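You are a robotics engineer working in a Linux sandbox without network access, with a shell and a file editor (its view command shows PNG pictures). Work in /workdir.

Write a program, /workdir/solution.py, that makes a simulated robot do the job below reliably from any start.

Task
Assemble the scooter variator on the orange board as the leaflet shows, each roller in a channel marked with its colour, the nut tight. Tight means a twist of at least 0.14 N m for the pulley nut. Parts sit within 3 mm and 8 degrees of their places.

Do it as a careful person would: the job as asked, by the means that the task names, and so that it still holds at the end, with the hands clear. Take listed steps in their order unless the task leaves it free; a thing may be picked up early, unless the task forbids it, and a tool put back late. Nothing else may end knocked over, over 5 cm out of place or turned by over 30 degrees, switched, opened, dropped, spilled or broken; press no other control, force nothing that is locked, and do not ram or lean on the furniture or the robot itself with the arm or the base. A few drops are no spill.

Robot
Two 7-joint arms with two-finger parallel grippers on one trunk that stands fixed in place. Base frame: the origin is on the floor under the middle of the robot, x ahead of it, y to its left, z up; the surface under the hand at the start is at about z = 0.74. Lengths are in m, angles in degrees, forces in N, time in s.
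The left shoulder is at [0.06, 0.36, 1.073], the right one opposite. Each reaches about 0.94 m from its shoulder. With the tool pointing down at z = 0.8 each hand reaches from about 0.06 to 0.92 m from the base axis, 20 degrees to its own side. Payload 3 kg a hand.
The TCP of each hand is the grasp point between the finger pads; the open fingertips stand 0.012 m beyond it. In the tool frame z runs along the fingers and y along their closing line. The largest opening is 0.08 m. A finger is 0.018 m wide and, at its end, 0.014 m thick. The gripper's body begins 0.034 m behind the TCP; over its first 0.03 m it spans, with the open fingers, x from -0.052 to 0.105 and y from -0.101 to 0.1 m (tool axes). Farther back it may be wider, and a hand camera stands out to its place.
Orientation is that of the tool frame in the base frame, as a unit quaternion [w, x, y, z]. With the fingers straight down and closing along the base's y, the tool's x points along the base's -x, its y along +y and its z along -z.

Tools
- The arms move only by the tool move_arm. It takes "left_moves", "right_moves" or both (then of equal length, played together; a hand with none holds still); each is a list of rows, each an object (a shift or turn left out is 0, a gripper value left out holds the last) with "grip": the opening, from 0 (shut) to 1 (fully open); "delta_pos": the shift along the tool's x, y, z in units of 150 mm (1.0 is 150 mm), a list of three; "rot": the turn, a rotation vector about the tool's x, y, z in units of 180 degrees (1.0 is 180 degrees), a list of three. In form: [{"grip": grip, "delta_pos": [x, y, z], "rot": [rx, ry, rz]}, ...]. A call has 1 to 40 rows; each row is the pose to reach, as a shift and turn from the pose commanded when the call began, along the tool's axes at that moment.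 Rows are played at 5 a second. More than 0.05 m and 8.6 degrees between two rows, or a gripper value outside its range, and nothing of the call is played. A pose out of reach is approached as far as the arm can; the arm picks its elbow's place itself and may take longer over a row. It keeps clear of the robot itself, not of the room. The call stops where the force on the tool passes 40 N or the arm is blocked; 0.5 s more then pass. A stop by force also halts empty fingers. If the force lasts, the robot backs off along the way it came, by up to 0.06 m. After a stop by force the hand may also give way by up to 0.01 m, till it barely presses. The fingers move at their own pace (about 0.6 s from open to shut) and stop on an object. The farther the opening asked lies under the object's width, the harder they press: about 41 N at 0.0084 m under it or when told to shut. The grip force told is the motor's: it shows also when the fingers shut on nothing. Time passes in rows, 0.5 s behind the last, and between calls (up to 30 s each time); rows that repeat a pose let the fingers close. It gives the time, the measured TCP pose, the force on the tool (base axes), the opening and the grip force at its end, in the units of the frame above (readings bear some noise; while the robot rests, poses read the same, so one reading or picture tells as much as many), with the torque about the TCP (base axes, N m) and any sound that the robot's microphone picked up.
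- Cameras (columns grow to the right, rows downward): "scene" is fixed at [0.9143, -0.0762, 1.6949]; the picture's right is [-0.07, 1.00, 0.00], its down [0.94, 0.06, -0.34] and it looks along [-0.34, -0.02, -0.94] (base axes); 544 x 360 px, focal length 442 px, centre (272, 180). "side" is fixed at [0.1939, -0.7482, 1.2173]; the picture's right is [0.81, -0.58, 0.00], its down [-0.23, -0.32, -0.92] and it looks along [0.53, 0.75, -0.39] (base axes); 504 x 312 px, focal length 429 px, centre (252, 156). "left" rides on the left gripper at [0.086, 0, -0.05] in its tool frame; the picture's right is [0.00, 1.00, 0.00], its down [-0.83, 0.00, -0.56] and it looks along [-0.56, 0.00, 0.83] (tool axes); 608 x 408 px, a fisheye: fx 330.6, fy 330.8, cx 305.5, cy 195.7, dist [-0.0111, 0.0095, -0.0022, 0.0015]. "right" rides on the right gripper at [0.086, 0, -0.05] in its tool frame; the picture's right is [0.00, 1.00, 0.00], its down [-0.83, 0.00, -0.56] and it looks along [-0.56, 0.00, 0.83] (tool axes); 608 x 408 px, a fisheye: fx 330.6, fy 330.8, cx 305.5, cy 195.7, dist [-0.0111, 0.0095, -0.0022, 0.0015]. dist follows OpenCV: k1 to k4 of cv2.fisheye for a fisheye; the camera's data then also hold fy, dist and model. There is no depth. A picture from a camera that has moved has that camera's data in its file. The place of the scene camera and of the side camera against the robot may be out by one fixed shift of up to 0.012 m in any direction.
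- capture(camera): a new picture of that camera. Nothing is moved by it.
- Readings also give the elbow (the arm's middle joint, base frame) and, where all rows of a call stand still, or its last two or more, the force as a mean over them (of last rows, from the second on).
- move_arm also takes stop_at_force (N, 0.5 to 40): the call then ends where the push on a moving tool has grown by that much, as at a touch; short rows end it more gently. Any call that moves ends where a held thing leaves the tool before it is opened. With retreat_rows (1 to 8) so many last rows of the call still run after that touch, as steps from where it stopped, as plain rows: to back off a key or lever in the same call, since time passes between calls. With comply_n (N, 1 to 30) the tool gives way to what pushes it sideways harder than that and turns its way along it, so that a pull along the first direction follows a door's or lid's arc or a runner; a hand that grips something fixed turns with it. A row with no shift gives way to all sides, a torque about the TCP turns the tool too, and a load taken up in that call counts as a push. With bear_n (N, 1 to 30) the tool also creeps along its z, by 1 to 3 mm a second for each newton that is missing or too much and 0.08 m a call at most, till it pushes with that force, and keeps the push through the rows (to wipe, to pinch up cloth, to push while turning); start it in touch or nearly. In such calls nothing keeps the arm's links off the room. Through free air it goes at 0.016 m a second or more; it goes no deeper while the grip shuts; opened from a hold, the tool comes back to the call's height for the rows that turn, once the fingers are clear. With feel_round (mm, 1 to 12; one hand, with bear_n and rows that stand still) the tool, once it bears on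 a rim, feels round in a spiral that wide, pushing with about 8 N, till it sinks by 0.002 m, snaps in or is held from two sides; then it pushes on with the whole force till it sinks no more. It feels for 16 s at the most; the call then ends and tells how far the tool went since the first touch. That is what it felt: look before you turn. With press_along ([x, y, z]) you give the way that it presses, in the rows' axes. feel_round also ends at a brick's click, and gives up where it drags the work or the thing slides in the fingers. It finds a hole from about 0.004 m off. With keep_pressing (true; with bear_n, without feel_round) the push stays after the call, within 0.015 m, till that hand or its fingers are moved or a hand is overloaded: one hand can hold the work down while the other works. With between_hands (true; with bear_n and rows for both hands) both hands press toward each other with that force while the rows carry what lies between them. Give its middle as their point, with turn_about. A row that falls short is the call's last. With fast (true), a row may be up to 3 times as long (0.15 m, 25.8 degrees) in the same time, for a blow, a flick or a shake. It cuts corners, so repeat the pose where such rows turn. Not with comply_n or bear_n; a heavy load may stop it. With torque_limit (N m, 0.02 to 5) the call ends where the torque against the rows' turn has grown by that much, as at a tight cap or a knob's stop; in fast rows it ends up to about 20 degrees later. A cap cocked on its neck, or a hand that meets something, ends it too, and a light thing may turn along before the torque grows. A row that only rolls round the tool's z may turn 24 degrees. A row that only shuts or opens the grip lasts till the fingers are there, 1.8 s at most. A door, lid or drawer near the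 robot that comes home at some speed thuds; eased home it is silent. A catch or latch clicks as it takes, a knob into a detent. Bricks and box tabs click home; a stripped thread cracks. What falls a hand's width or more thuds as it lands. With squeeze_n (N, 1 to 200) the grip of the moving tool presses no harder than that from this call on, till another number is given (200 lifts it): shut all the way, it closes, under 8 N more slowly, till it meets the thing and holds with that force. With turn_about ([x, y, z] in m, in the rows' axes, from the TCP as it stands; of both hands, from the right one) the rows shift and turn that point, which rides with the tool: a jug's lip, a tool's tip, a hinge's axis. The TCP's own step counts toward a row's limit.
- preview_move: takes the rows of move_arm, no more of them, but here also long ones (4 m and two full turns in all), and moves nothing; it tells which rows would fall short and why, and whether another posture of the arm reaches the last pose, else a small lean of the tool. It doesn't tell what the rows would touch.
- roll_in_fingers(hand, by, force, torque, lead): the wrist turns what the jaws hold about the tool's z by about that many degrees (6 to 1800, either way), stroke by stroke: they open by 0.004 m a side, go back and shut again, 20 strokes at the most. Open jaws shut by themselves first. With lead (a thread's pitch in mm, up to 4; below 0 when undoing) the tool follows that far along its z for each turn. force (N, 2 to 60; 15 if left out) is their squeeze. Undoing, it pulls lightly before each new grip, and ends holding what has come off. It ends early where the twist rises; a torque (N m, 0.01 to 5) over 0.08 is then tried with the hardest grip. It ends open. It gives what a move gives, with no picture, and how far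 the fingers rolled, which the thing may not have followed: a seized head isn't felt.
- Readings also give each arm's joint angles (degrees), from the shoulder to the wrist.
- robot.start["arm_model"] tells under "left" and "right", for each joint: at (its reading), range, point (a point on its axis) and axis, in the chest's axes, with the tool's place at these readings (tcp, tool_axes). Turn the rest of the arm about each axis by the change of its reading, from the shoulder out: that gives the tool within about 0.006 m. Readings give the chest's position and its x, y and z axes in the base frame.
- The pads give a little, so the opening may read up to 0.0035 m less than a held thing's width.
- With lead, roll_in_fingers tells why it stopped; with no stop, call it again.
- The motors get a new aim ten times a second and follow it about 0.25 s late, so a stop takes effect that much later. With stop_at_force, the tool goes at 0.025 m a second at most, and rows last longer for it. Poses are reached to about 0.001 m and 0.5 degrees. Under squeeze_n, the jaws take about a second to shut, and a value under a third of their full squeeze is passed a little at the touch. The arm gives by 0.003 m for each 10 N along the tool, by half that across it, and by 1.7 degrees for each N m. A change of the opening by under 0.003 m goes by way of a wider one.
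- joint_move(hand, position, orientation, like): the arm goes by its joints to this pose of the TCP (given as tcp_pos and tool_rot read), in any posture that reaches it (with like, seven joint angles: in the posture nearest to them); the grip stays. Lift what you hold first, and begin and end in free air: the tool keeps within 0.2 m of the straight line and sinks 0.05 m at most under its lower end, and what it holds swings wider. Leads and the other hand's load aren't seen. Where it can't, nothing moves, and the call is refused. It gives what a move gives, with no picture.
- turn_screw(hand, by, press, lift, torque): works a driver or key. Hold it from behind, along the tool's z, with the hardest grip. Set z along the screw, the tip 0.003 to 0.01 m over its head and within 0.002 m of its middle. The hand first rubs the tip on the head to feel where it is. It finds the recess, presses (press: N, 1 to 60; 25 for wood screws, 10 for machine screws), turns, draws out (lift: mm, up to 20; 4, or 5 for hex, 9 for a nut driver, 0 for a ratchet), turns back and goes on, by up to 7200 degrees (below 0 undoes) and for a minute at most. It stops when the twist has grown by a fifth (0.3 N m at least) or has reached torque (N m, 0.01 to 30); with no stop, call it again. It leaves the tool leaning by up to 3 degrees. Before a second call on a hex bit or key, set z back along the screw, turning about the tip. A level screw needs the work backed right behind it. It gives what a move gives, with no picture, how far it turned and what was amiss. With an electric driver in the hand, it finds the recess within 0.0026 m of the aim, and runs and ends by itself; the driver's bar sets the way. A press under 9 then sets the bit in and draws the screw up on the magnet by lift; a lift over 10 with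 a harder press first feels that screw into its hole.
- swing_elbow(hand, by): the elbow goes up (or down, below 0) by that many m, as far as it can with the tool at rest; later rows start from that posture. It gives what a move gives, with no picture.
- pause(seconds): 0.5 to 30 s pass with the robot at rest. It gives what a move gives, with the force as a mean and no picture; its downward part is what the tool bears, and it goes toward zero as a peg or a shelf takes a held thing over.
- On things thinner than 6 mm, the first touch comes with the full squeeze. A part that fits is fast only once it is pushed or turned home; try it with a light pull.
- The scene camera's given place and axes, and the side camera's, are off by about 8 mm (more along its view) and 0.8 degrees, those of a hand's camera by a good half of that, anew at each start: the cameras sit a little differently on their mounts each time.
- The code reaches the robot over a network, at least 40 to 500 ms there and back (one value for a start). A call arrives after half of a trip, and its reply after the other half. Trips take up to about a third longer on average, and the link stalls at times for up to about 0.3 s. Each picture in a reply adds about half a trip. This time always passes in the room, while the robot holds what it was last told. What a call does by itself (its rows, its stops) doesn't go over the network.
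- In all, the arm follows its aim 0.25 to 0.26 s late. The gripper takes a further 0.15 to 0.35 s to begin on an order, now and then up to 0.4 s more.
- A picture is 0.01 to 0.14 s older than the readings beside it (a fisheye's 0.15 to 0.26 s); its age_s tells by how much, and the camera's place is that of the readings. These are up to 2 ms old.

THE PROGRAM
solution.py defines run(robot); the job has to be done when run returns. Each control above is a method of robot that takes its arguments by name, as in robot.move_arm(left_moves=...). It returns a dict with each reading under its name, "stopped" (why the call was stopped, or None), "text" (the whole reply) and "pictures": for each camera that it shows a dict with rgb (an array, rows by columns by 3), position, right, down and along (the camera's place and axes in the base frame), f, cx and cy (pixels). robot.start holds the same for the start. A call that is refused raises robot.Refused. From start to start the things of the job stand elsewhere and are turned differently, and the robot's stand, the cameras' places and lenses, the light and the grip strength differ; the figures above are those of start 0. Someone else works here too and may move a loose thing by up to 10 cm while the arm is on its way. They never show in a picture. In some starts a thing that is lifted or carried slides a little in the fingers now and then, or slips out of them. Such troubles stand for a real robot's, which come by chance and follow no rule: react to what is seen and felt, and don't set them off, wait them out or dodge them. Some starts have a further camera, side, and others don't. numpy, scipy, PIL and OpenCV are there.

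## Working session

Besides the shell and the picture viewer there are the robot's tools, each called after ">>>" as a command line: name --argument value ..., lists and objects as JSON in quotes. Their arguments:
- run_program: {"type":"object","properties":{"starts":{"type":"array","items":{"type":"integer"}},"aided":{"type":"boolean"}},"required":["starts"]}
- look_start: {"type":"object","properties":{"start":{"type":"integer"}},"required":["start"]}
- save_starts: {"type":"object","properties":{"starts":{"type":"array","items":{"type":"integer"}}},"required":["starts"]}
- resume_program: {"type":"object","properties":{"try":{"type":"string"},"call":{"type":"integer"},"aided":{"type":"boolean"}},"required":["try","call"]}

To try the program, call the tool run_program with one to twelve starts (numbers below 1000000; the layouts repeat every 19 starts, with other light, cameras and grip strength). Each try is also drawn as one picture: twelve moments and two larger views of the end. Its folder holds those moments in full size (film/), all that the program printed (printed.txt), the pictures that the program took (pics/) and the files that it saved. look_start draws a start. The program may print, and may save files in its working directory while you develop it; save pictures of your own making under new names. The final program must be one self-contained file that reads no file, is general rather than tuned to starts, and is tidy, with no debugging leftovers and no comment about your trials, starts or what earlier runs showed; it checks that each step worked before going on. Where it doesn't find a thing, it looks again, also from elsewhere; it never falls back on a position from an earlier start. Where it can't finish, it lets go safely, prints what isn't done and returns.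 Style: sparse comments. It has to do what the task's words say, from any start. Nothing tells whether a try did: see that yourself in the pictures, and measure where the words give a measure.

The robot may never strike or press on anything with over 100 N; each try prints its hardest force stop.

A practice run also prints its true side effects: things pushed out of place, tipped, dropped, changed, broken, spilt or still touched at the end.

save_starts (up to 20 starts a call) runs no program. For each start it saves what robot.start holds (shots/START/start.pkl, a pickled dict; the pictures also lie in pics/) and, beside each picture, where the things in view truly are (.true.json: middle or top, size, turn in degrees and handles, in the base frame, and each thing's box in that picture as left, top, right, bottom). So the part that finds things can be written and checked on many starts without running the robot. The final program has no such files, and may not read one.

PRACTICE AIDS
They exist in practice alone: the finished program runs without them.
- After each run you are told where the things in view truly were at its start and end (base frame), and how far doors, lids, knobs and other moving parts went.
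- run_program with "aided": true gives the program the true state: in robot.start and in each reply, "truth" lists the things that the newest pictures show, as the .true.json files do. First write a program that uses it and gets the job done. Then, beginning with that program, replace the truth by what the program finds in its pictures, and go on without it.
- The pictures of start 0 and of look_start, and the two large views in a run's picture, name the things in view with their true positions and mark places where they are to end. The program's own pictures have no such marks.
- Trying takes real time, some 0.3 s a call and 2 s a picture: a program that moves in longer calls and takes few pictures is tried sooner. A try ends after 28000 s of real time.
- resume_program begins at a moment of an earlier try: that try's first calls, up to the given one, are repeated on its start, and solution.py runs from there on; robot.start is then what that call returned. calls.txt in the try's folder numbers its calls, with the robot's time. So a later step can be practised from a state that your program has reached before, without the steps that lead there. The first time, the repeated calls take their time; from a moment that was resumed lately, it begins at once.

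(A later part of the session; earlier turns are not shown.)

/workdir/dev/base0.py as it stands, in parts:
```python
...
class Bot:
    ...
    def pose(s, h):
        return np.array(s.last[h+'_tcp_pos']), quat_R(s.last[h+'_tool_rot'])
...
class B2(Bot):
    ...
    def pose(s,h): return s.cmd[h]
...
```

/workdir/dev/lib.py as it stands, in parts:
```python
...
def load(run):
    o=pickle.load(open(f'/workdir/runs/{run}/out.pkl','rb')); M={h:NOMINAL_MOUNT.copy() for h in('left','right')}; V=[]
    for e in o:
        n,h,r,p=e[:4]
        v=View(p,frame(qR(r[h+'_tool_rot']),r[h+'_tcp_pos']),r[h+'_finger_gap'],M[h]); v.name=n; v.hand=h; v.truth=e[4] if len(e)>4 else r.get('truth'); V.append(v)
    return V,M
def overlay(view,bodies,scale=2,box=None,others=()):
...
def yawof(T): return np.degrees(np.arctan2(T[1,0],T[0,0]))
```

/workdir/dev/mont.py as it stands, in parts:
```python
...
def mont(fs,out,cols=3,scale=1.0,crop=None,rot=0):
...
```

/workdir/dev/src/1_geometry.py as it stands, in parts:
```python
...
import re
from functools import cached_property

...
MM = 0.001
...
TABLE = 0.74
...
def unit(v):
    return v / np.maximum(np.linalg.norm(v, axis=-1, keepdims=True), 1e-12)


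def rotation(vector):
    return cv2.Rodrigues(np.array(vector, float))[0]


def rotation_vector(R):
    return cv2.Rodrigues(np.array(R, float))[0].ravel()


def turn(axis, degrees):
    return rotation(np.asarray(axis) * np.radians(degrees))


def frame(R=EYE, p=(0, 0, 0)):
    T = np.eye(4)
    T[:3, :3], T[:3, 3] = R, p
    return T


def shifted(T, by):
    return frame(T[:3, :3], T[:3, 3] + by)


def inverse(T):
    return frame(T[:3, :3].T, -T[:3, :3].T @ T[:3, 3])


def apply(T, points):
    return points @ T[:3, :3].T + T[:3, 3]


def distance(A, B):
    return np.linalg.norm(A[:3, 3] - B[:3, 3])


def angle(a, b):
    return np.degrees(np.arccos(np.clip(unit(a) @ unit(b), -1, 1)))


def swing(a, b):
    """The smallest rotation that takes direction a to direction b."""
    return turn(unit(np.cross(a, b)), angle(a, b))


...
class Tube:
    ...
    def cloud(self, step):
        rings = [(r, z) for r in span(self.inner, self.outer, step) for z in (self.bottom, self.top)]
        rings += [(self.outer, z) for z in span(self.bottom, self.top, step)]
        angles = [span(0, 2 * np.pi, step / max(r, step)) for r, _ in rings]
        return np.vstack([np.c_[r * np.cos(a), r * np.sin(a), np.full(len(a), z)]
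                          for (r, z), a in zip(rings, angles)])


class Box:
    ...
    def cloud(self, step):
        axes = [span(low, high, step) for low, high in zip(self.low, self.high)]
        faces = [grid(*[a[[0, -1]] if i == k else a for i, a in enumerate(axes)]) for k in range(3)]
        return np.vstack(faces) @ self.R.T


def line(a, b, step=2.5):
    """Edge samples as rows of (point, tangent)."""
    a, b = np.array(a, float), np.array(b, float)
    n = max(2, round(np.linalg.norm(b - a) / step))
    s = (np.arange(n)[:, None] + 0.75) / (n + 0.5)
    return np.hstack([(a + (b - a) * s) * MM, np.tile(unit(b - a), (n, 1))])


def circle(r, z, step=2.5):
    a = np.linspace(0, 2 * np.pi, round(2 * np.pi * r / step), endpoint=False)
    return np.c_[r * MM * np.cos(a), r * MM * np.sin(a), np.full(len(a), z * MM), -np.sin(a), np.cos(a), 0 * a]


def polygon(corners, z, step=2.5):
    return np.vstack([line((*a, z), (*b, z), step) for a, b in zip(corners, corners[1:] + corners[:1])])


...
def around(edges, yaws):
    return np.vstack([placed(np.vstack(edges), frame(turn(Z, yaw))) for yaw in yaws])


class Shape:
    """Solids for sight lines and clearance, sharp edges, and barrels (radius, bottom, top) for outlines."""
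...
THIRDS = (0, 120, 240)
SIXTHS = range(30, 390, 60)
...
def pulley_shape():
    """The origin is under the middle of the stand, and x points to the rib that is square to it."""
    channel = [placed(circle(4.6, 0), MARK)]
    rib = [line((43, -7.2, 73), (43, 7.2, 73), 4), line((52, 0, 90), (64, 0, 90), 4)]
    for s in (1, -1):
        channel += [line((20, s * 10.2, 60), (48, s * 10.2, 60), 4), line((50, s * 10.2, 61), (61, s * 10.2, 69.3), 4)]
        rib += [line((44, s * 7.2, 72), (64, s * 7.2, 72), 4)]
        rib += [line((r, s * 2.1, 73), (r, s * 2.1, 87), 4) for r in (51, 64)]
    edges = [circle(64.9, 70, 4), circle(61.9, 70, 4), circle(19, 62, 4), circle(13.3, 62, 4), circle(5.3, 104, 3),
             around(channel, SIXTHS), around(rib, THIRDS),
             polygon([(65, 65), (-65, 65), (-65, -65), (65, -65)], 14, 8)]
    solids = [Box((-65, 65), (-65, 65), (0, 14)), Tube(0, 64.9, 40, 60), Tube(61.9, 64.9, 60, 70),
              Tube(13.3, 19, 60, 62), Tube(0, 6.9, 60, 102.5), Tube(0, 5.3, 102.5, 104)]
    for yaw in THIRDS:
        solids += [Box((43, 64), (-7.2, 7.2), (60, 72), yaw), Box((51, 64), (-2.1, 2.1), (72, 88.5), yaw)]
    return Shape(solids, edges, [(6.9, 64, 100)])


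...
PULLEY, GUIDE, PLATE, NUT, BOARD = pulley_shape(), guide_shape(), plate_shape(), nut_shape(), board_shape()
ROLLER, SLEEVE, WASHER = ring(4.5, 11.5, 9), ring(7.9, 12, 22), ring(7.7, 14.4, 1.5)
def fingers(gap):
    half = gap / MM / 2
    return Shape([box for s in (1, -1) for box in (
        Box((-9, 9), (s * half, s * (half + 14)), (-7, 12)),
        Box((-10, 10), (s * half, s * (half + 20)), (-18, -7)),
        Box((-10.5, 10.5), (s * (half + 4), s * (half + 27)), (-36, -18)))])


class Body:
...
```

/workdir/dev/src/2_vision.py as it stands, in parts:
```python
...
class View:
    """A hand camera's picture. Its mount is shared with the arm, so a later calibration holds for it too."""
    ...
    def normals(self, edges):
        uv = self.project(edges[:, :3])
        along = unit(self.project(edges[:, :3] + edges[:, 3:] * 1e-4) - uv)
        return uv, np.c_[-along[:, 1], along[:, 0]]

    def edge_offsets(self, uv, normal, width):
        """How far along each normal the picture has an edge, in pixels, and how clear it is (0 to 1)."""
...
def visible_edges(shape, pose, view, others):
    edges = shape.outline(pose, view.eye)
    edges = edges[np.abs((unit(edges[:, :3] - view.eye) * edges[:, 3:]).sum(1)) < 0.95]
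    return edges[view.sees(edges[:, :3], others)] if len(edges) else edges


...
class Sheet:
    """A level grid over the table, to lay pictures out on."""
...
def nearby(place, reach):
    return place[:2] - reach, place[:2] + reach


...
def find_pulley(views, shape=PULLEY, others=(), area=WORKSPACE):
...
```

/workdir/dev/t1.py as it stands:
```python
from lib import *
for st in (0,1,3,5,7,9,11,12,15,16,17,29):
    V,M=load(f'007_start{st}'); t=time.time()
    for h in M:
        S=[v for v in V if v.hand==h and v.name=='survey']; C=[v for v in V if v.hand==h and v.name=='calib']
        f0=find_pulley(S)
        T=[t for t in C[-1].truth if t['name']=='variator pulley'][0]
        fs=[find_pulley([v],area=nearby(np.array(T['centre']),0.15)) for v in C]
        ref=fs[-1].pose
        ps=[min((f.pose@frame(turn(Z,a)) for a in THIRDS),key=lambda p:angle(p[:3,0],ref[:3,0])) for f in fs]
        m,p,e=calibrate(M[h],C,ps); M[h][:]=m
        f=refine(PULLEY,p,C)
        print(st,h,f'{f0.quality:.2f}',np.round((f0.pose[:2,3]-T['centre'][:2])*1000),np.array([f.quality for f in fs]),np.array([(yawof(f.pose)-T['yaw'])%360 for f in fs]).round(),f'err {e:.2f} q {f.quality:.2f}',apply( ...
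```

View /workdir/start0/pics/000_scene.png

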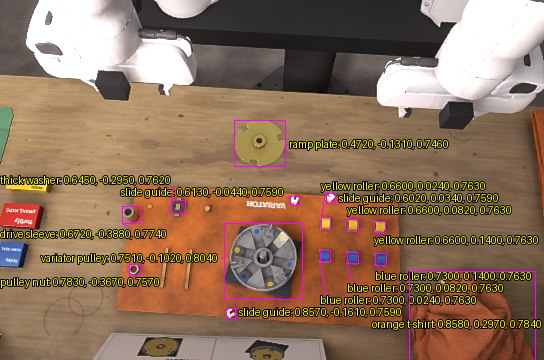

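```bash
cd /workdir && cat dev/mont.py && ls shots/0 shots/0/pics && python3 -c "
import json
t=json.load(open('shots/0/pics/000_scene.true.json')) if __import__('os').path.exists('shots/0/pics/000_scene.true.json') else None
print(json.dumps(t)[:3500])
"; ls start0/pics
```

```text
import sys,glob
from PIL import Image, ImageDraw
def mont(fs,out,cols=3,scale=1.0,crop=None,rot=0):
    ims=[Image.open(f).convert('RGB') if isinstance(f,str) else Image.fromarray(f) for f in fs]
    if crop: ims=[i.crop(crop) for i in ims]
    if rot: ims=[i.rotate(rot) for i in ims]
    ims=[i.resize((int(i.width*scale),int(i.height*scale)),Image.BICUBIC) for i in ims]
    w=max(i.width for i in ims);h=max(i.height for i in ims)
    W=Image.new('RGB',(w*cols,h*((len(ims)+cols-1)//cols)))
    for k,i in enumerate(ims):
        ImageDraw.Draw(i).text((3,3),fs[k].split('/')[-1] if isinstance(fs[k],str) else str(k),fill=(0,255,0))
        W.paste(i,(w*(k%cols),h*(k//cols)))
    W.save(out)
if __name__=='__main__':
    mont(sys.argv[4:],sys.argv[1],int(sys.argv[2]),float(sys.argv[3]))
shots/0:
pics
start.pkl

shots/0/pics:
000_left.json
000_left.png
000_left.true.json
000_right.json
000_right.png
000_right.true.json
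000_scene.json
000_scene.png
000_scene.true.json
000_side.json
000_side.png
000_side.true.json
{"time_s": 0.0, "things": [{"name": "variator pulley", "centre": [0.751, -0.102, 0.804], "size": [0.135, 0.13, 0.104], "yaw": -102.0, "tilt": 0, "foot_top_z": [0.752, 0.856], "box": [224, 223, 302, 299]}, {"name": "yellow roller", "centre": [0.66, 0.14, 0.763], "size": [0.023, 0.023, 0.018], "yaw": 180.0, "tilt": 90, "foot_top_z": [0.752, 0.775], "box": [374, 221, 385, 232]}, {"name": "blue roller", "centre": [0.73, 0.14, 0.763], "size": [0.023, 0.023, 0.018], "yaw": 180.0, "tilt": 90, "foot_top_z": [0.752, 0.775], "box": [375, 253, 386, 265]}, {"name": "yellow roller", "centre": [0.66, 0.082, 0.763], "size": [0.023, 0.023, 0.018], "yaw": 180.0, "tilt": 90, "foot_top_z": [0.752, 0.775], "box": [347, 219, 358, 230]}, {"name": "blue roller", "centre": [0.73, 0.082, 0.763], "size": [0.023, 0.023, 0.018], "yaw": 180.0, "tilt": 90, "foot_top_z": [0.752, 0.775], "box": [347, 252, 358, 263]}, {"name": "yellow roller", "centre": [0.66, 0.024, 0.763], "size": [0.023, 0.023, 0.018], "yaw": 180.0, "tilt": 90, "foot_top_z": [0.752, 0.775], "box": [321, 217, 330, 229]}, {"name": "blue roller", "centre": [0.73, 0.024, 0.763], "size": [0.023, 0.023, 0.018], "yaw": 180.0, "tilt": 90, "foot_top_z": [0.752, 0.775], "box": [320, 250, 330, 261]}, {"name": "slide guide", "centre": [0.613, -0.044, 0.759], "size": [0.013, 0.015, 0.015], "yaw": 159.0, "tilt": 0, "foot_top_z": [0.752, 0.767], "box": [290, 196, 299, 205]}, {"name": "slide guide", "centre": [0.857, -0.161, 0.759], "size": [0.013, 0.015, 0.015], "yaw": 127.0, "tilt": 0, "foot_top_z": [0.752, 0.767], "box": [226, 308, 235, 318]}, {"name": "slide guide", "centre": [0.602, 0.034, 0.759], "size": [0.013, 0.015, 0.015], "yaw": -131.0, "tilt":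 0, "foot_top_z": [0.752, 0.767], "box": [326, 193, 335, 203]}, {"name": "drive sleeve", "centre": [0.672, -0.388, 0.774], "size": [0.024, 0.024, 0.044], "yaw": -177.0, "tilt": 0, "foot_top_z": [0.752, 0.796], "box": [122, 206, 140, 223]}, {"name": "ramp plate", "centre": [0.472, -0.131, 0.746], "size": [0.118, 0.117, 0.013], "yaw": -161.0, "tilt": 0, "foot_top_z": [0.74, 0.753], "box": [234, 120, 285, 166]}, {"name": "thick washer", "centre": [0.645, -0.295, 0.762], "size": [0.029, 0.029, 0.003], "yaw": -90.0, "tilt": 0, "foot_top_z": [0.761, 0.764], "box": [171, 200, 185, 213]}, {"name": "pulley nut", "centre": [0.783, -0.367, 0.757], "size": [0.022, 0.019, 0.011], "yaw": 146.0, "tilt": 0, "foot_top_z": [0.752, 0.763], "box": [129, 264, 140, 275]}, {"name": "orange t-shirt", "centre": [0.858, 0.297, 0.784], "corners": [[0.774, 0.398, 0.742], [0.795, 0.222, 0.801], [0.948, 0.226, 0.743], [0.923, 0.445, 0.747]], "top_z": 0.884, "box": [409, 271, 535, 360]}]}
000_left.json
000_left.png
000_right.json
000_right.png
000_scene.json
000_scene.png
000_side.json
000_side.png
```

```bash
cd /workdir/dev && cat > t2.py <<'EOF'
from lib import *
ims=[]
for st in (0,1):
    V,M=load(f'007_start{st}')
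    h='right'
    C=[v for v in V if v.hand==h and v.name=='calib']
    T=[t for t in C[-1].truth if t['name']=='variator pulley'][0]
    fs=[find_pulley([v],area=nearby(np.array(T['centre']),0.15)) for v in C]
    for v,f in list(zip(C,fs))[:3]:
        p=min((f.pose@frame(turn(Z,a)) for a in THIRDS),key=lambda p:abs((yawof(p)-T['yaw']-270+180)%360-180))
        im=overlay(v,[Body(PULLEY,p)],scale=2,box=190)
        ims.append(cv2.resize(im,(520,520),interpolation=cv2.INTER_AREA))
mont(ims,'/workdir/pics/a.png',3)
EOF
python3 t2.py
```

```text
(no output)
```

View /workdir/pics/a.png

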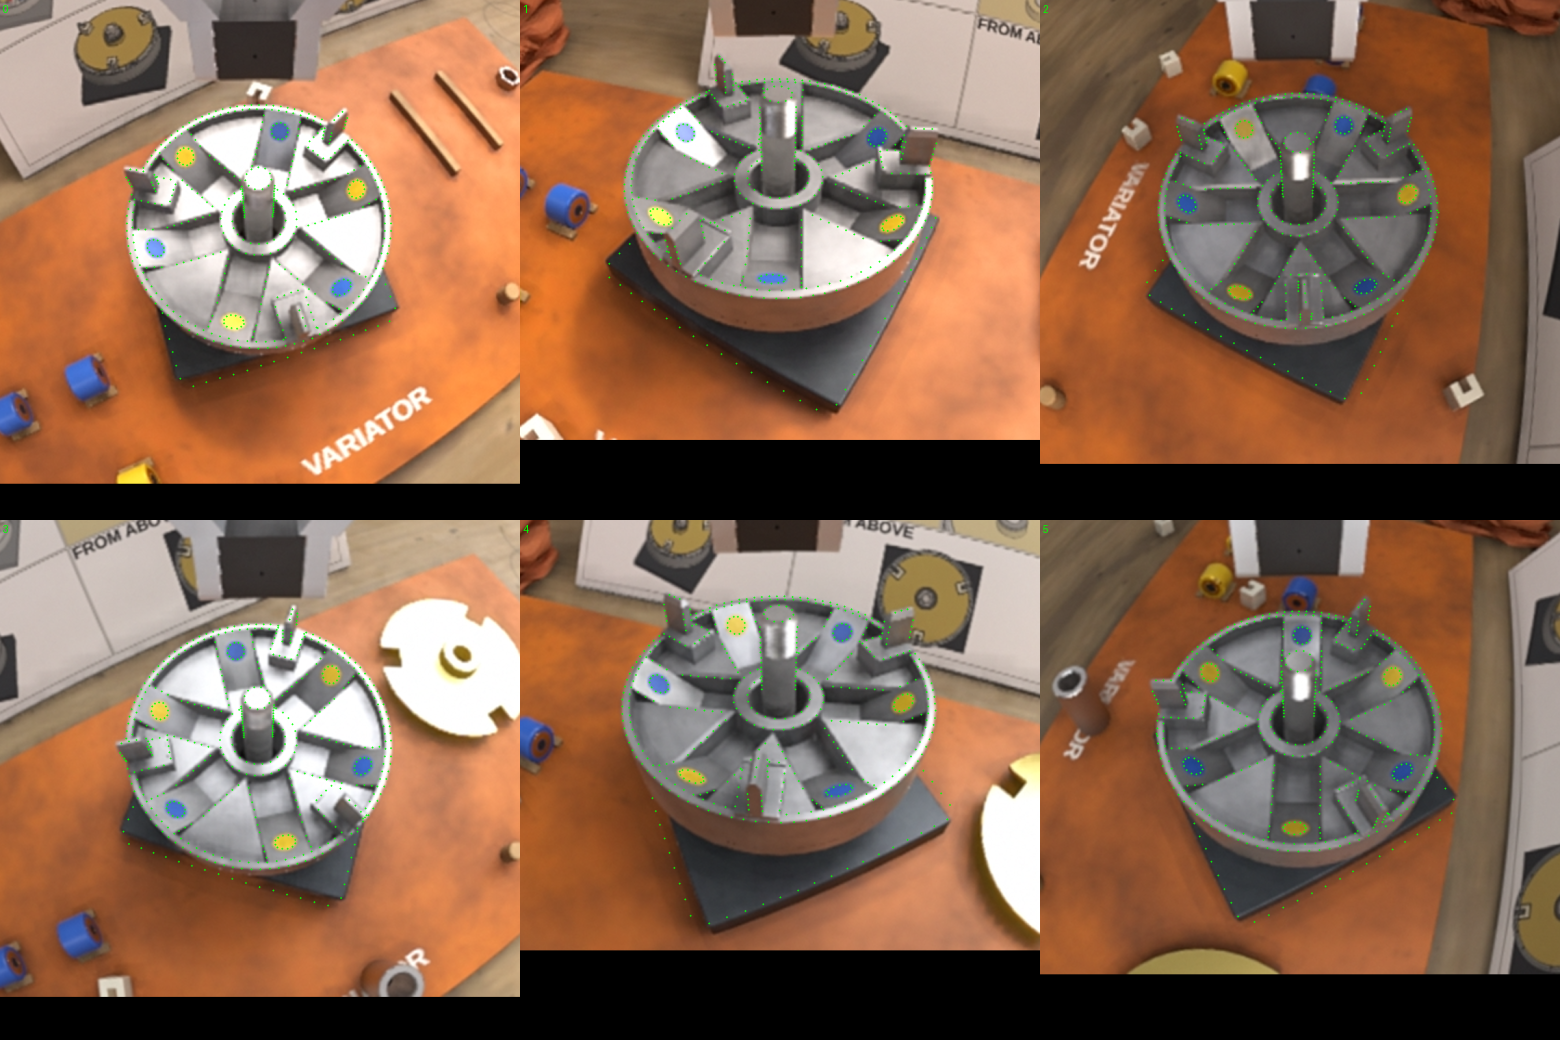

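```bash
cd /workdir/dev && cat > t3.py <<'EOF'
from lib import *
D=[]
for st in (0,1,7,12):
    V,M=load(f'007_start{st}')
    for h in M:
        C=[v for v in V if v.hand==h and v.name=='calib']
        T=[t for t in C[-1].truth if t['name']=='variator pulley'][0]
        for v in C:
            f=find_pulley([v],area=nearby(np.array(T['centre']),0.15))
            if f.quality<.55: continue
            p=min((f.pose@frame(turn(Z,a)) for a in THIRDS),key=lambda p:abs((yawof(p)-T['yaw']-270+180)%360-180))
            D.append((v,p))
def score(edges,solids):
    S=Shape(solids,edges); tot=0;n=0
    for v,p in D:
        e=visible_edges(S,p,v,())
        if len(e)<3: continue
        uv,nm=v.normals(e); o,w=v.edge_offsets(uv,nm,1.5); tot+=(w*np.exp(-.5*(o/.6)**2)).sum(); n+=len(e)
    return tot/max(n,1)
drum=[Tube(0,64.9,45,70)]
for name,mk in (('x+',lambda a,z:line((a,-45,z),(a,45,z),4)),('x-',lambda a,z:line((-a,-45,z),(-a,45,z),4)),('y+',lambda a,z:line((-45,a,z),(45,a,z),4)),('y-',lambda a,z:line((-45,-a,z),(45,-a,z),4))):
    r=sorted([(round(score([mk(a,z)],drum+[Box((-50,50),(-50,50),(0,z))]),2),a,z) for a in range(52,68) for z in range(6,16)],reverse=True)[:4]; print(name,r)
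print([(z,round(score([circle(64.9,z,4)],[Tube(0,64.9,z,70)]),2)) for z in range(38,54)])
EOF
python3 t3.py
```

```text
x+ [(np.float64(0.55), 59, 14), (np.float64(0.53), 59, 13), (np.float64(0.5), 59, 15), (np.float64(0.47), 61, 7)]
x- [(np.float64(0.59), 60, 6), (np.float64(0.57), 60, 7), (np.float64(0.53), 60, 15), (np.float64(0.53), 60, 8)]
y+ [(np.float64(0.47), 67, 15), (np.float64(0.4), 67, 14), (np.float64(0.38), 67, 6), (np.float64(0.34), 67, 13)]
y- [(np.float64(0.61), 67, 15), (np.float64(0.51), 67, 14), (np.float64(0.46), 66, 13), (np.float64(0.44), 66, 14)]
[(38, np.float64(0.25)), (39, np.float64(0.26)), (40, np.float64(0.27)), (41, np.float64(0.31)), (42, np.float64(0.37)), (43, np.float64(0.47)), (44, np.float64(0.66)), (45, np.float64(0.82)), (46, np.float64(0.69)), (47, np.float64(0.51)), (48, np.float64(0.4)), (49, np.float64(0.33)), (50, np.float64(0.27)), (51, np.float64(0.26)), (52, np.float64(0.24)), (53, np.float64(0.22))]
```

```bash
cd /workdir/dev && sed -i 's/for a in range(52,68) for z in range(6,16)/for a in (range(56,64) if name[0]=="x" else range(64,74)) for z in range(0,20)/; s/\[:4\]; print(name,r)/[:7]; print(name,[(float(a),b,c) for a,b,c in r])/; $d' t3.py && python3 t3.py
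```

```text
x+ [(0.67, 60, 4), (0.66, 60, 3), (0.63, 59, 0), (0.61, 60, 17), (0.61, 59, 1), (0.57, 60, 16), (0.55, 61, 19)]
x- [(0.61, 60, 4), (0.6, 60, 5), (0.59, 60, 16), (0.59, 60, 6), (0.57, 60, 7), (0.57, 59, 1), (0.56, 60, 3)]
y+ [(0.57, 68, 10), (0.57, 68, 9), (0.56, 68, 11), (0.54, 68, 8), (0.54, 67, 2), (0.52, 68, 12), (0.52, 67, 3)]
y- [(0.68, 67, 16), (0.66, 67, 17), (0.61, 67, 15), (0.58, 67, 18), (0.56, 67, 3), (0.55, 67, 2), (0.51, 67, 14)]
```

```bash
cd /workdir/dev && python3 - <<'EOF'
import re
s=open('src/1_geometry.py').read()
s=s.replace("""             around(channel, SIXTHS), around(rib, THIRDS),
             polygon([(65, 65), (-65, 65), (-65, -65), (65, -65)], 14, 8)]
    solids = [Box((-65, 65), (-65, 65), (0, 14)), Tube(0, 64.9, 40, 60), Tube(61.9, 64.9, 60, 70),""",
"""             circle(64.9, 45, 8), around(channel, SIXTHS), around(rib, THIRDS),
             polygon([(60, 67.5), (-60, 67.5), (-60, -67.5), (60, -67.5)], 16, 8)]
    solids = [Box((-60, 60), (-67.5, 67.5), (0, 16)), Tube(0, 64.9, 45, 60), Tube(61.9, 64.9, 60, 70),""")
open('src/1_geometry.py','w').write(s)
EOF
python3 t1.py 2>&1 | cut -c1-190; python3 - <<'EOF'
import pickle
s=pickle.load(open('/workdir/shots/0/start.pkl','rb'))
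print([k for k in s]); print(s['text'][:1500] if 'text' in s else '')
print(s['arm_model']['left'])
EOF
```

```text
0 left 0.76 [1. 0.] [0.71 0.71 0.72 0.73] [270. 270. 270. 270.] err 0.49 q 0.71 [ 750.78 -102.38  805.59] [0.751, -0.102, 0.804] tilt 0.2 3.8s
0 right 0.73 [1. 1.] [0.7  0.7  0.72 0.75] [270. 270. 270. 270.] err 0.45 q 0.72 [ 750.84 -102.29  804.07] [0.751, -0.102, 0.804] tilt 0.2 9.2s
1 left 0.70 [-4.  3.] [0.73 0.69 0.68 0.73] [270. 270. 270. 270.] err 0.24 q 0.70 [730.88 -61.98 804.63] [0.731, -0.062, 0.804] tilt 0.1 4.5s
1 right 0.57 [-5. -1.] [0.71 0.68 0.72 0.74] [270. 270. 270. 270.] err 0.52 q 0.71 [730.88 -62.06 805.74] [0.731, -0.062, 0.804] tilt 0.1 9.2s
3 left 0.76 [-3.  0.] [0.71 0.72 0.74 0.73] [270. 270. 270. 270.] err 0.28 q 0.72 [ 534.04 -103.95  803.51] [0.534, -0.104, 0.804] tilt 0.1 4.3s
3 right 0.64 [-1.  7.] [0.72 0.69 0.74 0.72] [270. 271. 271. 270.] err 0.40 q 0.71 [ 534.02 -104.07  804.5 ] [0.534, -0.104, 0.804] tilt 0.2 8.5s
5 left 0.70 [2. 0.] [0.63 0.64 0.65 0.67] [270. 270. 270. 270.] err 0.39 q 0.65 [ 560.96 -102.16  799.73] [0.561, -0.102, 0.799] tilt 5.4 4.4s
5 right 0.63 [ 7. -4.] [0.63 0.46 0.63 0.65] [270. 270. 270. 270.] err 1.34 q 0.61 [ 561.   -101.96  796.1 ] [0.561, -0.102, 0.799] tilt 5.2 10.3s
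7 left 0.74 [-6.  1.] [0.74 0.72 0.73 0.75] [270. 270. 270. 270.] err 0.48 q 0.73 [702.04  34.16 804.37] [0.702, 0.034, 0.804] tilt 0.2 5.4s
7 right 0.59 [-8.  5.] [0.68 0.63 0.68 0.7 ] [270. 270. 270. 270.] err 0.30 q 0.67 [702.11  34.22 802.57] [0.702, 0.034, 0.804] tilt 0.1 10.9s
9 left 0.61 [-2.  1.] [0.73 0.75 0.71 0.76] [269. 269. 269. 269.] err 0.61 q 0.73 [553.31  27.06 802.97] [0.553, 0.027, 0.802] tilt 2.2 5.4s
9 right 0.79 [2. 0.] [0.75 0.73 0.75 0.76] [269. 270. 270. 270.] err 0.37 q 0.74 [553.25  27.11 801.62] [0.553, 0.027, 0.802] tilt 2.2 9.8s
11 left 0.32 [-4. -6.] [0.43 0.69 0.66 0.71] [149. 269. 269. 269.] err 4.01 q 0.56 [731.12  94.68 804.27] [0.731, 0.095, 0.804] tilt 0.6 8.7s
11 right 0.75 [ 2. -2.] [0.76 0.7  0.72 0.69] [269. 270. 269. 269.] err 0.40 q 0.71 [730.84  94.81 803.74] [0.731, 0.095, 0.804] tilt 0.0 13.4s
12 left 0.71 [-0.  3.] [0.74 0.69 0.71 0.73] [270. 270. 270. 270.] err 0.52 q 0.71 [688.96 -89.75 803.09] [0.689, -0.09, 0.804] tilt 0.1 4.9s
12 right 0.53 [-0. -1.] [0.74 0.75 0.71 0.74] [269. 269. 269. 269.] err 0.30 q 0.73 [689.12 -89.71 803.74] [0.689, -0.09, 0.804] tilt 0.0 9.7s
15 left 0.68 [  5. -65.] [0.68 0.64 0.37 0.69] [264. 270. 268. 270.] err 18.22 q 0.24 [554.47 -68.53 688.08] [0.586, -0.021, 0.801] tilt 0.6 6.4s
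15 right 0.61 [9. 1.] [0.66 0.64 0.65 0.66] [270. 270. 270. 270.] err 0.39 q 0.65 [586.09 -20.9  800.06] [0.586, -0.021, 0.801] tilt 7.0 11.6s
16 left 0.61 [8. 2.] [0.65 0.66 0.67 0.71] [270. 270. 270. 270.] err 0.56 q 0.66 [546.52 107.91 798.35] [0.546, 0.108, 0.799] tilt 6.8 5.2s
16 right 0.55 [11.  6.] [0.63 0.6  0.67 0.36] [269. 269. 270. 269.] err 7.58 q 0.39 [548.09 108.16 806.83] [0.546, 0.108, 0.799] tilt 4.9 11.3s
17 left 0.76 [ 5. -5.] [0.72 0.67 0.69 0.69] [270. 270. 270. 270.] err 0.38 q 0.69 [ 452.55 -102.71  797.42] [0.452, -0.103, 0.799] tilt 4.9 5.5s
17 right 0.73 [3. 3.] [0.74 0.72 0.38 0.75] [270. 269. 269. 269.] err 8.83 q 0.51 [ 453.3  -103.61  803.34] [0.452, -0.103, 0.799] tilt 3.5 10.5s
29 left 0.68 [ 2. -4.] [0.69 0.68 0.65 0.71] [270. 270. 270. 270.] err 0.37 q 0.68 [630.    95.3  804.47] [0.63, 0.095, 0.804] tilt 0.1 3.7s
29 right 0.78 [-3.  2.] [0.74 0.73 0.75 0.75] [270. 270. 270. 270.] err 0.29 q 0.74 [630.05  95.27 803.94] [0.63, 0.095, 0.804] tilt 0.2 7.4s
['stopped', 'text', 'time', 'left_tcp_pos', 'left_tool_rot', 'left_contact_force', 'left_moment', 'left_finger_gap', 'left_grasp_force', 'left_joint angles', 'left_elbow', 'right_tcp_pos', 'right_tool_rot', 'right_contact_force', 'right_moment', 'right_finger_gap', 'right_grasp_force', 'right_joint angles', 'right_elbow', 'chest position', 'chest axes', 'pictures', 'arm_model']
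time: 0.0
left_tcp_pos: [0.562, 0.1507, 1.0894]
left_tool_rot: [0.0, 0.0, 1.0, 0.0]
left_contact_force: [0.6, -0.4, -0.7]
left_moment: [0.01, 0.04, -0.02]
left_finger_gap: 0.08
left_grasp_force: 0.1
left_joint angles: [18.0, -1.4, 4.6, 117.5, 0.1, 63.9, 22.5]
left_elbow: [0.1288, 0.3304, 1.3908]
right_tcp_pos: [0.5621, -0.3057, 1.1139]
right_tool_rot: [0.0, 0.0, 1.0, 0.0]
right_contact_force: [0.3, -0.3, -0.5]
right_moment: [0.0, 0.03, 0.04]
right_finger_gap: 0.0801
right_grasp_force: 0.2
right_joint angles: [1.9, -9.1, 4.1, 122.5, 0.7, 66.6, 5.6]
right_elbow: [0.0906, -0.3543, 1.3991]
chest position: [-0.0001, -0.0002, 1.0732]
chest axes: [[1.0, 0.0, 0.0], [0.0, 1.0, 0.0], [0.0, 0.0, 1.0]]
{'at': [18.03, -1.43, 4.57, 117.48, 0.12, 63.95, 22.54], 'range': [[-164.0, 164.0], [-99.0, 99.0], [-164.0, 164.0], [6.0, 174.0], [-164.0, 164.0], [-33.0, 179.0], [-209.0, 119.0]], 'point': [[0.06, 0.36, 0.0], [0.06, 0.36, 0.0], [0.0525, 0.3624, 0.3159], [0.1287, 0.3307, 0.3179], [0.4807, 0.1844, 0.2234], [0.4807, 0.1844, 0.2234], [0.562, 0.1507, 0.1164]], 'axis': [[0.0, 0.0, -1.0], [0.3095, 0.9509, 0.0], [0.0237, -0.0077, -0.9997], [0.3842, 0.9232, 0.002], [-0.8297, 0.3444, 0.4393], [0.3833, 0.9236, 0.0], [0.0001, -0.0001, 1.0]], 'slides': [False, False, False, False, False, False, False], 'tcp': [0.5619, 0.1507, 0.0164], 'tool_axes': [[-1.0, 0.0, 0.0001], [0.0, 1.0, 0.0001], [-0.0001, 0.0001, -1.0]]}
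```

```bash
cd /workdir/dev && cat > src/4_arm.py <<'EOF'


# ---------------------------------------------------------------- arms

DOWN = np.diag([-1.0, 1.0, -1.0])
OPEN = 0.08
LONGEST_STRETCH = 0.708
WIDEST_TWIST = 140


class Trouble(Exception):
    """A step didn't go as planned, and may be tried again."""


def attitude(yaw, tilt=0):
    """The fingers point down; a positive tilt raises the camera's side of the hand."""
    return turn(Z, yaw) @ DOWN @ turn(Y, tilt)


def lean(poses):
    return np.degrees(np.arccos(np.clip(-poses[..., 2, 2], -1, 1)))


def from_quaternion(q):
    w, v = q[0], np.array(q[1:], float)
    return rotation(unit(v) * 2 * np.arctan2(np.linalg.norm(v), w))


def steps_between(a, b, length, degrees=8):
    spin = rotation_vector(b[:3, :3] @ a[:3, :3].T)
    n = max(1, int(np.ceil(max(distance(a, b) / length, np.degrees(np.linalg.norm(spin)) / degrees) - 1e-6)))
    return [frame(rotation(spin * s) @ a[:3, :3], a[:3, 3] + (b - a)[:3, 3] * s) for s in np.arange(1, n + 1) / n]


class Arm:
    def __init__(self, robot, side):
        self.robot, self.side = robot, side
        self.sign = 1 if side == "left" else -1
        self.reading = robot.start
        first_joint = np.array(robot.start["arm_model"][side]["point"][0])
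        self.shoulder = robot.start["chest position"] + first_joint @ np.array(robot.start["chest axes"])
        self.rest = frame(DOWN, (0.40, self.sign * 0.46, 1.06))
        self.mount = NOMINAL_MOUNT.copy()
        self.calibrated = False
        self.aim = self.pose
        self.load = None

    @property
    def pose(self):
        return frame(from_quaternion(self.reading[self.side + "_tool_rot"]), self.reading[self.side + "_tcp_pos"])

    @property
    def gap(self):
        return self.reading[self.side + "_finger_gap"]

    def heading(self, places):
        return np.degrees(np.arctan2(places[..., 1] - self.shoulder[1], places[..., 0] - self.shoulder[0]))

    def twist(self, poses):
        """How far the wrist is turned from the middle of its range."""
        yaw = np.degrees(np.arctan2(-poses[..., 1, 0] - poses[..., 0, 1], poses[..., 1, 1] - poses[..., 0, 0]))
        return (yaw - self.heading(poses[..., :3, 3]) + 45 * self.sign + 180) % 360 - 180

    def twisted(self, place, twist, axis=-Z):
        return frame(swing(-Z, axis) @ attitude(self.heading(place) + twist - 45 * self.sign), place)

    def strain(self, poses):
        """A cost for each pose that grows toward the arm's limits, and is infinite beyond them."""
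        axis = poses[..., :3, 2]
        offset = poses[..., :3, 3] - 0.207 * axis - self.shoulder
        along = (offset * axis).sum(-1)
        across = np.linalg.norm(offset - along[..., None] * axis, axis=-1)
        stretch = np.hypot(across - 0.088, along)
        twist = np.abs(self.twist(poses))
        cost = (lean(poses) / 25) ** 2 + np.maximum(stretch - 0.67, 0) / 0.02 + np.maximum(twist - 110, 0) / 30
        return np.where((stretch > LONGEST_STRETCH) | (stretch < 0.25) | (twist > WIDEST_TWIST), np.inf, cost)

    def sweep(self, start, end):
        """Poses from start to end, turning the way that the wrist can go."""
        twists = self.twist(np.array([start, end]))
        n = int(max(distance(start, end) / 0.03, abs(twists[1] - twists[0]) / 7, angle(start[:3, 2], end[:3, 2]) / 7)) + 1
        between = [start + (end - start) * s for s in np.arange(n + 1) / n]
        return [self.twisted(T[:3, 3], twist, T[:3, 2]) for T, twist in zip(between, np.linspace(*twists, n + 1))]

    def rows(self, poses):
        local = [inverse(self.aim) @ pose for pose in poses]
        return [{"delta_pos": (T[:3, 3] / 0.15).tolist(), "rot": (rotation_vector(T[:3, :3]) / np.pi).tolist()}
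                for T in local]

    def follow(self, poses, step=0.045, gap=None, settle=0, **options):
        """Goes through the poses, and returns why it was stopped, if it was."""
        path = [p for a, b in zip([self.aim] + poses, poses) for p in steps_between(a, b, step)]
        path += path[-1:] * settle
        while path:
            count = next((k for k, p in enumerate(path[:40]) if np.trace(p[:3, :3].T @ self.aim[:3, :3]) < -0.9), 40)
            batch, path = path[:count], path[count:]
            rows = self.rows(batch)
            if gap is not None:
                rows = [dict(row, grip=float(np.clip(gap / OPEN, 0, 1))) for row in rows]
            try:
                self.reading = self.robot.move_arm(**{self.side + "_moves": rows}, **options)
            except self.robot.Refused as refusal:
                raise Trouble(f"the {self.side} arm refused a move: {refusal}")
            stopped = self.reading["stopped"]
            strayed = distance(batch[-1], self.pose) > 5 * MM or np.trace(batch[-1][:3, :3].T @ self.pose[:3, :3]) < 2.999
            self.aim = self.pose if stopped or strayed else batch[-1]
            if stopped:
                return stopped
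        return None

    def go(self, poses, **options):
        stopped = self.follow(poses, **options)
        if stopped:
            raise Trouble(f"the {self.side} arm was stopped: {stopped}")

    def slide(self, by, **options):
        return self.follow([shifted(self.aim, by)], **options)

    def align(self, target, within=0.3 * MM):
        """Creeps onto the target, against the joints' friction."""
        for gain in (1, 0.7, 0.6, 0.6, 0.5, 0.5):
            here = self.pose
            shift = (target - here)[:3, 3]
            spin = rotation_vector(target[:3, :3] @ here[:3, :3].T)
            if np.linalg.norm(shift * (1, 1, 0.4)) < within and np.linalg.norm(spin) < 0.004:
                break
            self.go([frame(rotation(spin * gain) @ self.aim[:3, :3], self.aim[:3, 3] + shift * gain)], settle=1)

    def grip(self, gap, **options):
        self.follow([self.aim], gap=gap, settle=2, **options)

    def look(self):
        self.reading = self.robot.pause(seconds=0.5)
        picture = self.robot.capture(camera=self.side)["pictures"][self.side]
        return View(picture, self.pose, self.gap, self.mount)
EOF
cat > src/3_room.py <<'EOF'


# ---------------------------------------------------------------- room

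FLOOR_PLAN = Sheet((0.1, -0.8), (1.2, 0.8), 1 * MM)
HAND = Shape([Box((-52, 52), (-101, 101), (-110, -34)), Box((52, 105), (-32, 32), (-100, -34)), Tube(0, 65, -280, -110)])
HAND_CLOUD = np.vstack([solid.cloud(step * MM) for solid, step in zip(HAND.solids, (8, 8, 16))])


@lru_cache(maxsize=None)
def finger_cloud(gap_mm):
    return np.vstack([solid.cloud(2.5 * MM) for solid in fingers(gap_mm * MM).solids])


def cells(points):
    index = np.round((points[..., :2] - FLOOR_PLAN.low) / FLOOR_PLAN.step).astype(np.int32)
    return np.clip(index[..., 0], 0, FLOOR_PLAN.shape[0] - 1), np.clip(index[..., 1], 0, FLOOR_PLAN.shape[1] - 1)


class Terrain:
    """The height of whatever stands on the table."""

    def __init__(self, ground, bodies):
        self.heights = ground.copy()
        for body in bodies:
            points = apply(body.pose, body.shape.cloud)
            np.maximum.at(self.heights, cells(points), points[:, 2].astype(np.float32))
        self.widened = {}

    def under(self, points, margin):
        """The highest thing within margin (mm) of each point."""
        if margin not in self.widened:
            size = 2 * margin + 1
            outline = cv2.MORPH_ELLIPSE if 1 < margin < 6 else cv2.MORPH_RECT
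            self.widened[margin] = cv2.dilate(self.heights, cv2.getStructuringElement(outline, (size, size)))
        return self.widened[margin][cells(points)]

    def room(self, points, margin):
        return (points[:, 2] - self.under(points, margin)).min()

    def clearance(self, tool, gap, margin, load=None):
        """How far the hand, with what it holds, could sink before it met something."""
        rooms = [self.room(apply(tool, finger_cloud(round(gap / MM))), margin),
                 self.room(apply(tool, HAND_CLOUD), margin + 5) - 4 * MM]
        if load is not None:
            rooms.append(self.room(apply(tool @ load.pose, load.shape.sparse_cloud), margin + 1))
        return min(rooms)

    def shades(self, place, eye):
        """Whether something stands between the place and the eye."""
        ray = place + unit(eye - place) * np.arange(0.015, np.linalg.norm(eye - place), 0.002)[:, None]
        return self.room(ray, 3) < 0
EOF
sed -i 's/^from functools import cached_property/from functools import cached_property, lru_cache/' src/1_geometry.py
cat > build.sh <<'EOF'
#!/bin/bash
# usage: build.sh [extra dev file]
cd /workdir && cat dev/src/*.py > solution.py
if [ -n "$1" ]; then cat "dev/$1" >> solution.py; fi
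python3 -m py_compile solution.py && rm -rf __pycache__ && wc -l solution.py
EOF
chmod +x build.sh
```

```text
(no output)
```

```bash
cd /workdir/dev && cat > src/5_parts.py <<'EOF'


# ---------------------------------------------------------------- parts

FINGERTIP = 12 * MM
ALL_ROUND = range(0, 360, 15)
FLIP = turn(X, 180)


class Hold:
    """A family of grips: the lines along which the fingers close, the points that they close on,
    and how far (mm) the fingertips may reach past those points, best first."""

    def __init__(self, lines, width, depths, seats=True, points=((0, 0, 0),), sideways=(0,), cost=0.0):
        self.lines, self.width, self.depths, self.seats = lines, width * MM, depths, seats
        self.points, self.sideways, self.cost = np.array(points) * MM, sideways, cost

    def grips(self, shape):
        for closing in self.lines:
            toward = -Z if abs(closing[2]) < 0.5 else unit(np.cross(closing, Y))
            base = np.c_[np.cross(closing, toward), closing, toward]
            for tilt, point, (rank, depth), side in product(range(0, 360, 10), self.points, enumerate(self.depths), self.sideways):
                R = base @ turn(Y, tilt)
                tool = frame(R, point - R @ (side * MM, 0, FINGERTIP - depth * MM))
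                x, y, z = apply(inverse(tool), shape.sparse_cloud).T
                width = 2 * np.abs(y[(np.abs(x) < 10 * MM) & (z < FINGERTIP + MM)]).max()
                if width < self.width + 7 * MM and z.min() > -28 * MM:
                    yield tool, width, self.cost + 0.3 * rank + abs(side) / 5, self.seats


def across(yaws):
    return [turn(Z, yaw) @ X for yaw in yaws]


class Kind:
    """A sort of part. It rests on one of its faces, given by their normals; a round part also on its side."""

    def __init__(self, name, shape, yaws, holds, faces, wanted, drop, flips=True, steepest=35):
        self.name, self.shape, self.holds, self.drop, self.steepest = name, shape, holds, drop * MM, steepest
        self.faces, self.wanted = np.array(faces), wanted
        self.round = yaws is ALL_ROUND
        turns = [turn(Z, yaw) for yaw in (range(0, 360, 5) if self.round else yaws)]
        self.symmetries = np.array([frame(R @ F) for R in turns for F in ([EYE, FLIP] if flips else [EYE])])

    @cached_property
    def grips(self):
        """Tool poses in the part's frame, with the width held, a cost, and whether the grip serves to seat it."""
        return [np.array(column) for column in zip(*(grip for hold in self.holds for grip in hold.grips(self.shape)))]

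    def like(self, pose, model):
        """The same pose, described as nearly like the model as the part's symmetry allows."""
        options = pose @ self.symmetries
        return options[np.einsum("nij,ij->n", options[:, :3, :3], model[:3, :3]).argmax()]

    def tidy(self, pose):
        """Describes a round part that lies on its side with its x level."""
        axis = pose[:3, 2]
        if not self.round or abs(axis[2]) > 0.9:
            return pose
        x = unit(np.cross(Z, axis))
        return frame(np.c_[x, np.cross(axis, x), axis], pose[:3, 3])


ENDS = [Z, -Z]
RIM = across(range(0, 360, 5))
ROLLER_HOLDS = [Hold(ENDS, 18, (5, 3.5, 7)), Hold(across(ALL_ROUND), 23, (5, 7, 3.5), cost=1)]
YELLOW_ROLLER, BLUE_ROLLER = (Kind(f"{colour} roller", ROLLER, ALL_ROUND, ROLLER_HOLDS, ENDS + RIM, RIM, drop=21)
                              for colour in ("yellow", "blue"))
DRIVE_SLEEVE = Kind("drive sleeve", SLEEVE, ALL_ROUND,
                    [Hold(across(ALL_ROUND), 24, (5, 8), points=[(0, 0, 16), (0, 0, -16)]),
                     Hold(across(ALL_ROUND), 24, (5, 8), seats=False), Hold(ENDS, 44, (5, 8, 3), seats=False)],
                    ENDS + RIM, ENDS + RIM, drop=30, steepest=65)
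SLIDE_GUIDE = Kind("slide guide", GUIDE, [0],
                   [Hold([Y, -Y], 14.4, (4.5, 3, 1.5), sideways=(0, -4, 4, -7, 7)),
                    Hold([X, -X] + ENDS, 14.4, (4.5, 3, 1.5), seats=False, sideways=(0, -4, 4, -7, 7)),
                    Hold(across([a + b for a in range(0, 360, 90) for b in (-30, -15, 15, 30)]), 14.4, (4.5, 2.5),
                         seats=False, sideways=(0, -4, 4), cost=2)],
                   ENDS + across(range(0, 360, 90)), ENDS, drop=1.5, steepest=25)
RAMP_PLATE = Kind("ramp plate", PLATE, THIRDS, [Hold(across(ALL_ROUND), 29.4, (3.5, 2, 0.5), points=[(0, 0, 8)])],
                  [-Z], [-Z], drop=1, flips=False)
THICK_WASHER = Kind("washer", WASHER, ALL_ROUND, [Hold(across(ALL_ROUND), 28.8, (4, 2.5, 0.7))], ENDS, ENDS, drop=8)
PULLEY_NUT = Kind("nut", NUT, range(0, 360, 60),
                  [Hold(across(SIXTHS), 19, (3.5, 2)), Hold(ENDS, 10.8, (4, 2), seats=False),
                   Hold(across(SIXTHS), 19, (3.5, 2), seats=False, sideways=(-4, 4))],
                  ENDS + across(SIXTHS), ENDS, drop=1)


class Part(Body):
    def __init__(self, kind, pose):
        super().__init__(kind.shape, pose)
        self.kind = kind


class Seat:
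    """Where a part belongs, in the pulley's frame, and the places from which it may be let go to get there."""

    def __init__(self, kind, pose, *releases):
        self.kind, self.pose, self.releases = kind, pose, (pose, *releases)
        self.filled = False


def on_pulley(yaw, radius, height, R=EYE):
    return frame(turn(Z, yaw)) @ frame(R, (radius * MM, 0, height * MM))


def make_seats(yellow_yaw):
    """The seats, grouped in the order of the leaflet's steps."""
    lying = turn(X, 90)
    rollers = [[Seat(kind, on_pulley(first + yaw, 31.3, 61.5, lying), on_pulley(first + yaw, 40, 67.6, lying))
                for yaw in THIRDS] for kind, first in ((YELLOW_ROLLER, yellow_yaw), (BLUE_ROLLER, -yellow_yaw))]
    return rollers + [[Seat(DRIVE_SLEEVE, on_pulley(0, 0, 52))],
                      [Seat(SLIDE_GUIDE, on_pulley(yaw, 51.6, 79.5)) for yaw in THIRDS],
                      [Seat(RAMP_PLATE, on_pulley(0, 0, 74))],
                      [Seat(THICK_WASHER, on_pulley(0, 0, 88.5))],
                      [Seat(PULLEY_NUT, on_pulley(0, 0, 95.4))]]
EOF
sed -i 's/^from functools import cached_property, lru_cache/from functools import cached_property, lru_cache\nfrom itertools import product/' src/1_geometry.py
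cat > t4.py <<'EOF'
from lib import *
for k in (YELLOW_ROLLER,DRIVE_SLEEVE,SLIDE_GUIDE,RAMP_PLATE,THICK_WASHER,PULLEY_NUT):
    t=time.time(); g=k.grips; print(k.name,len(g[0]),g[3].sum(),np.unique((g[1]*1000).round()),f'{time.time()-t:.1f}')
t=time.time(); T=Terrain(np.full(FLOOR_PLAN.shape,TABLE,np.float32),[Body(PULLEY,frame(p=(.6,0,.752)))]); print(time.time()-t,len(PULLEY.cloud),len(HAND_CLOUD),len(finger_cloud(20)))
tool=frame(DOWN,(.6,.1,.9))
for i in range(3):
    t=time.time(); print(T.clearance(tool,.02,1),time.time()-t)
EOF
python3 t4.py
```

```text
yellow roller 2808 2808 [18. 23.] 0.2
drive sleeve 4440 2496 [24. 44.] 0.5
slide guide 6696 1080 [13. 14. 15. 16. 17. 19.] 0.5
ramp plate 216 216 [29.] 0.4
washer 2592 2592 [29.] 0.2
nut 1440 432 [11. 19.] 0.2
0.054169416427612305 68722 2654 2780
0.07399999380111699 0.018254518508911133
0.07399999380111699 0.0004916191101074219
0.07399999380111699 0.000396728515625
```

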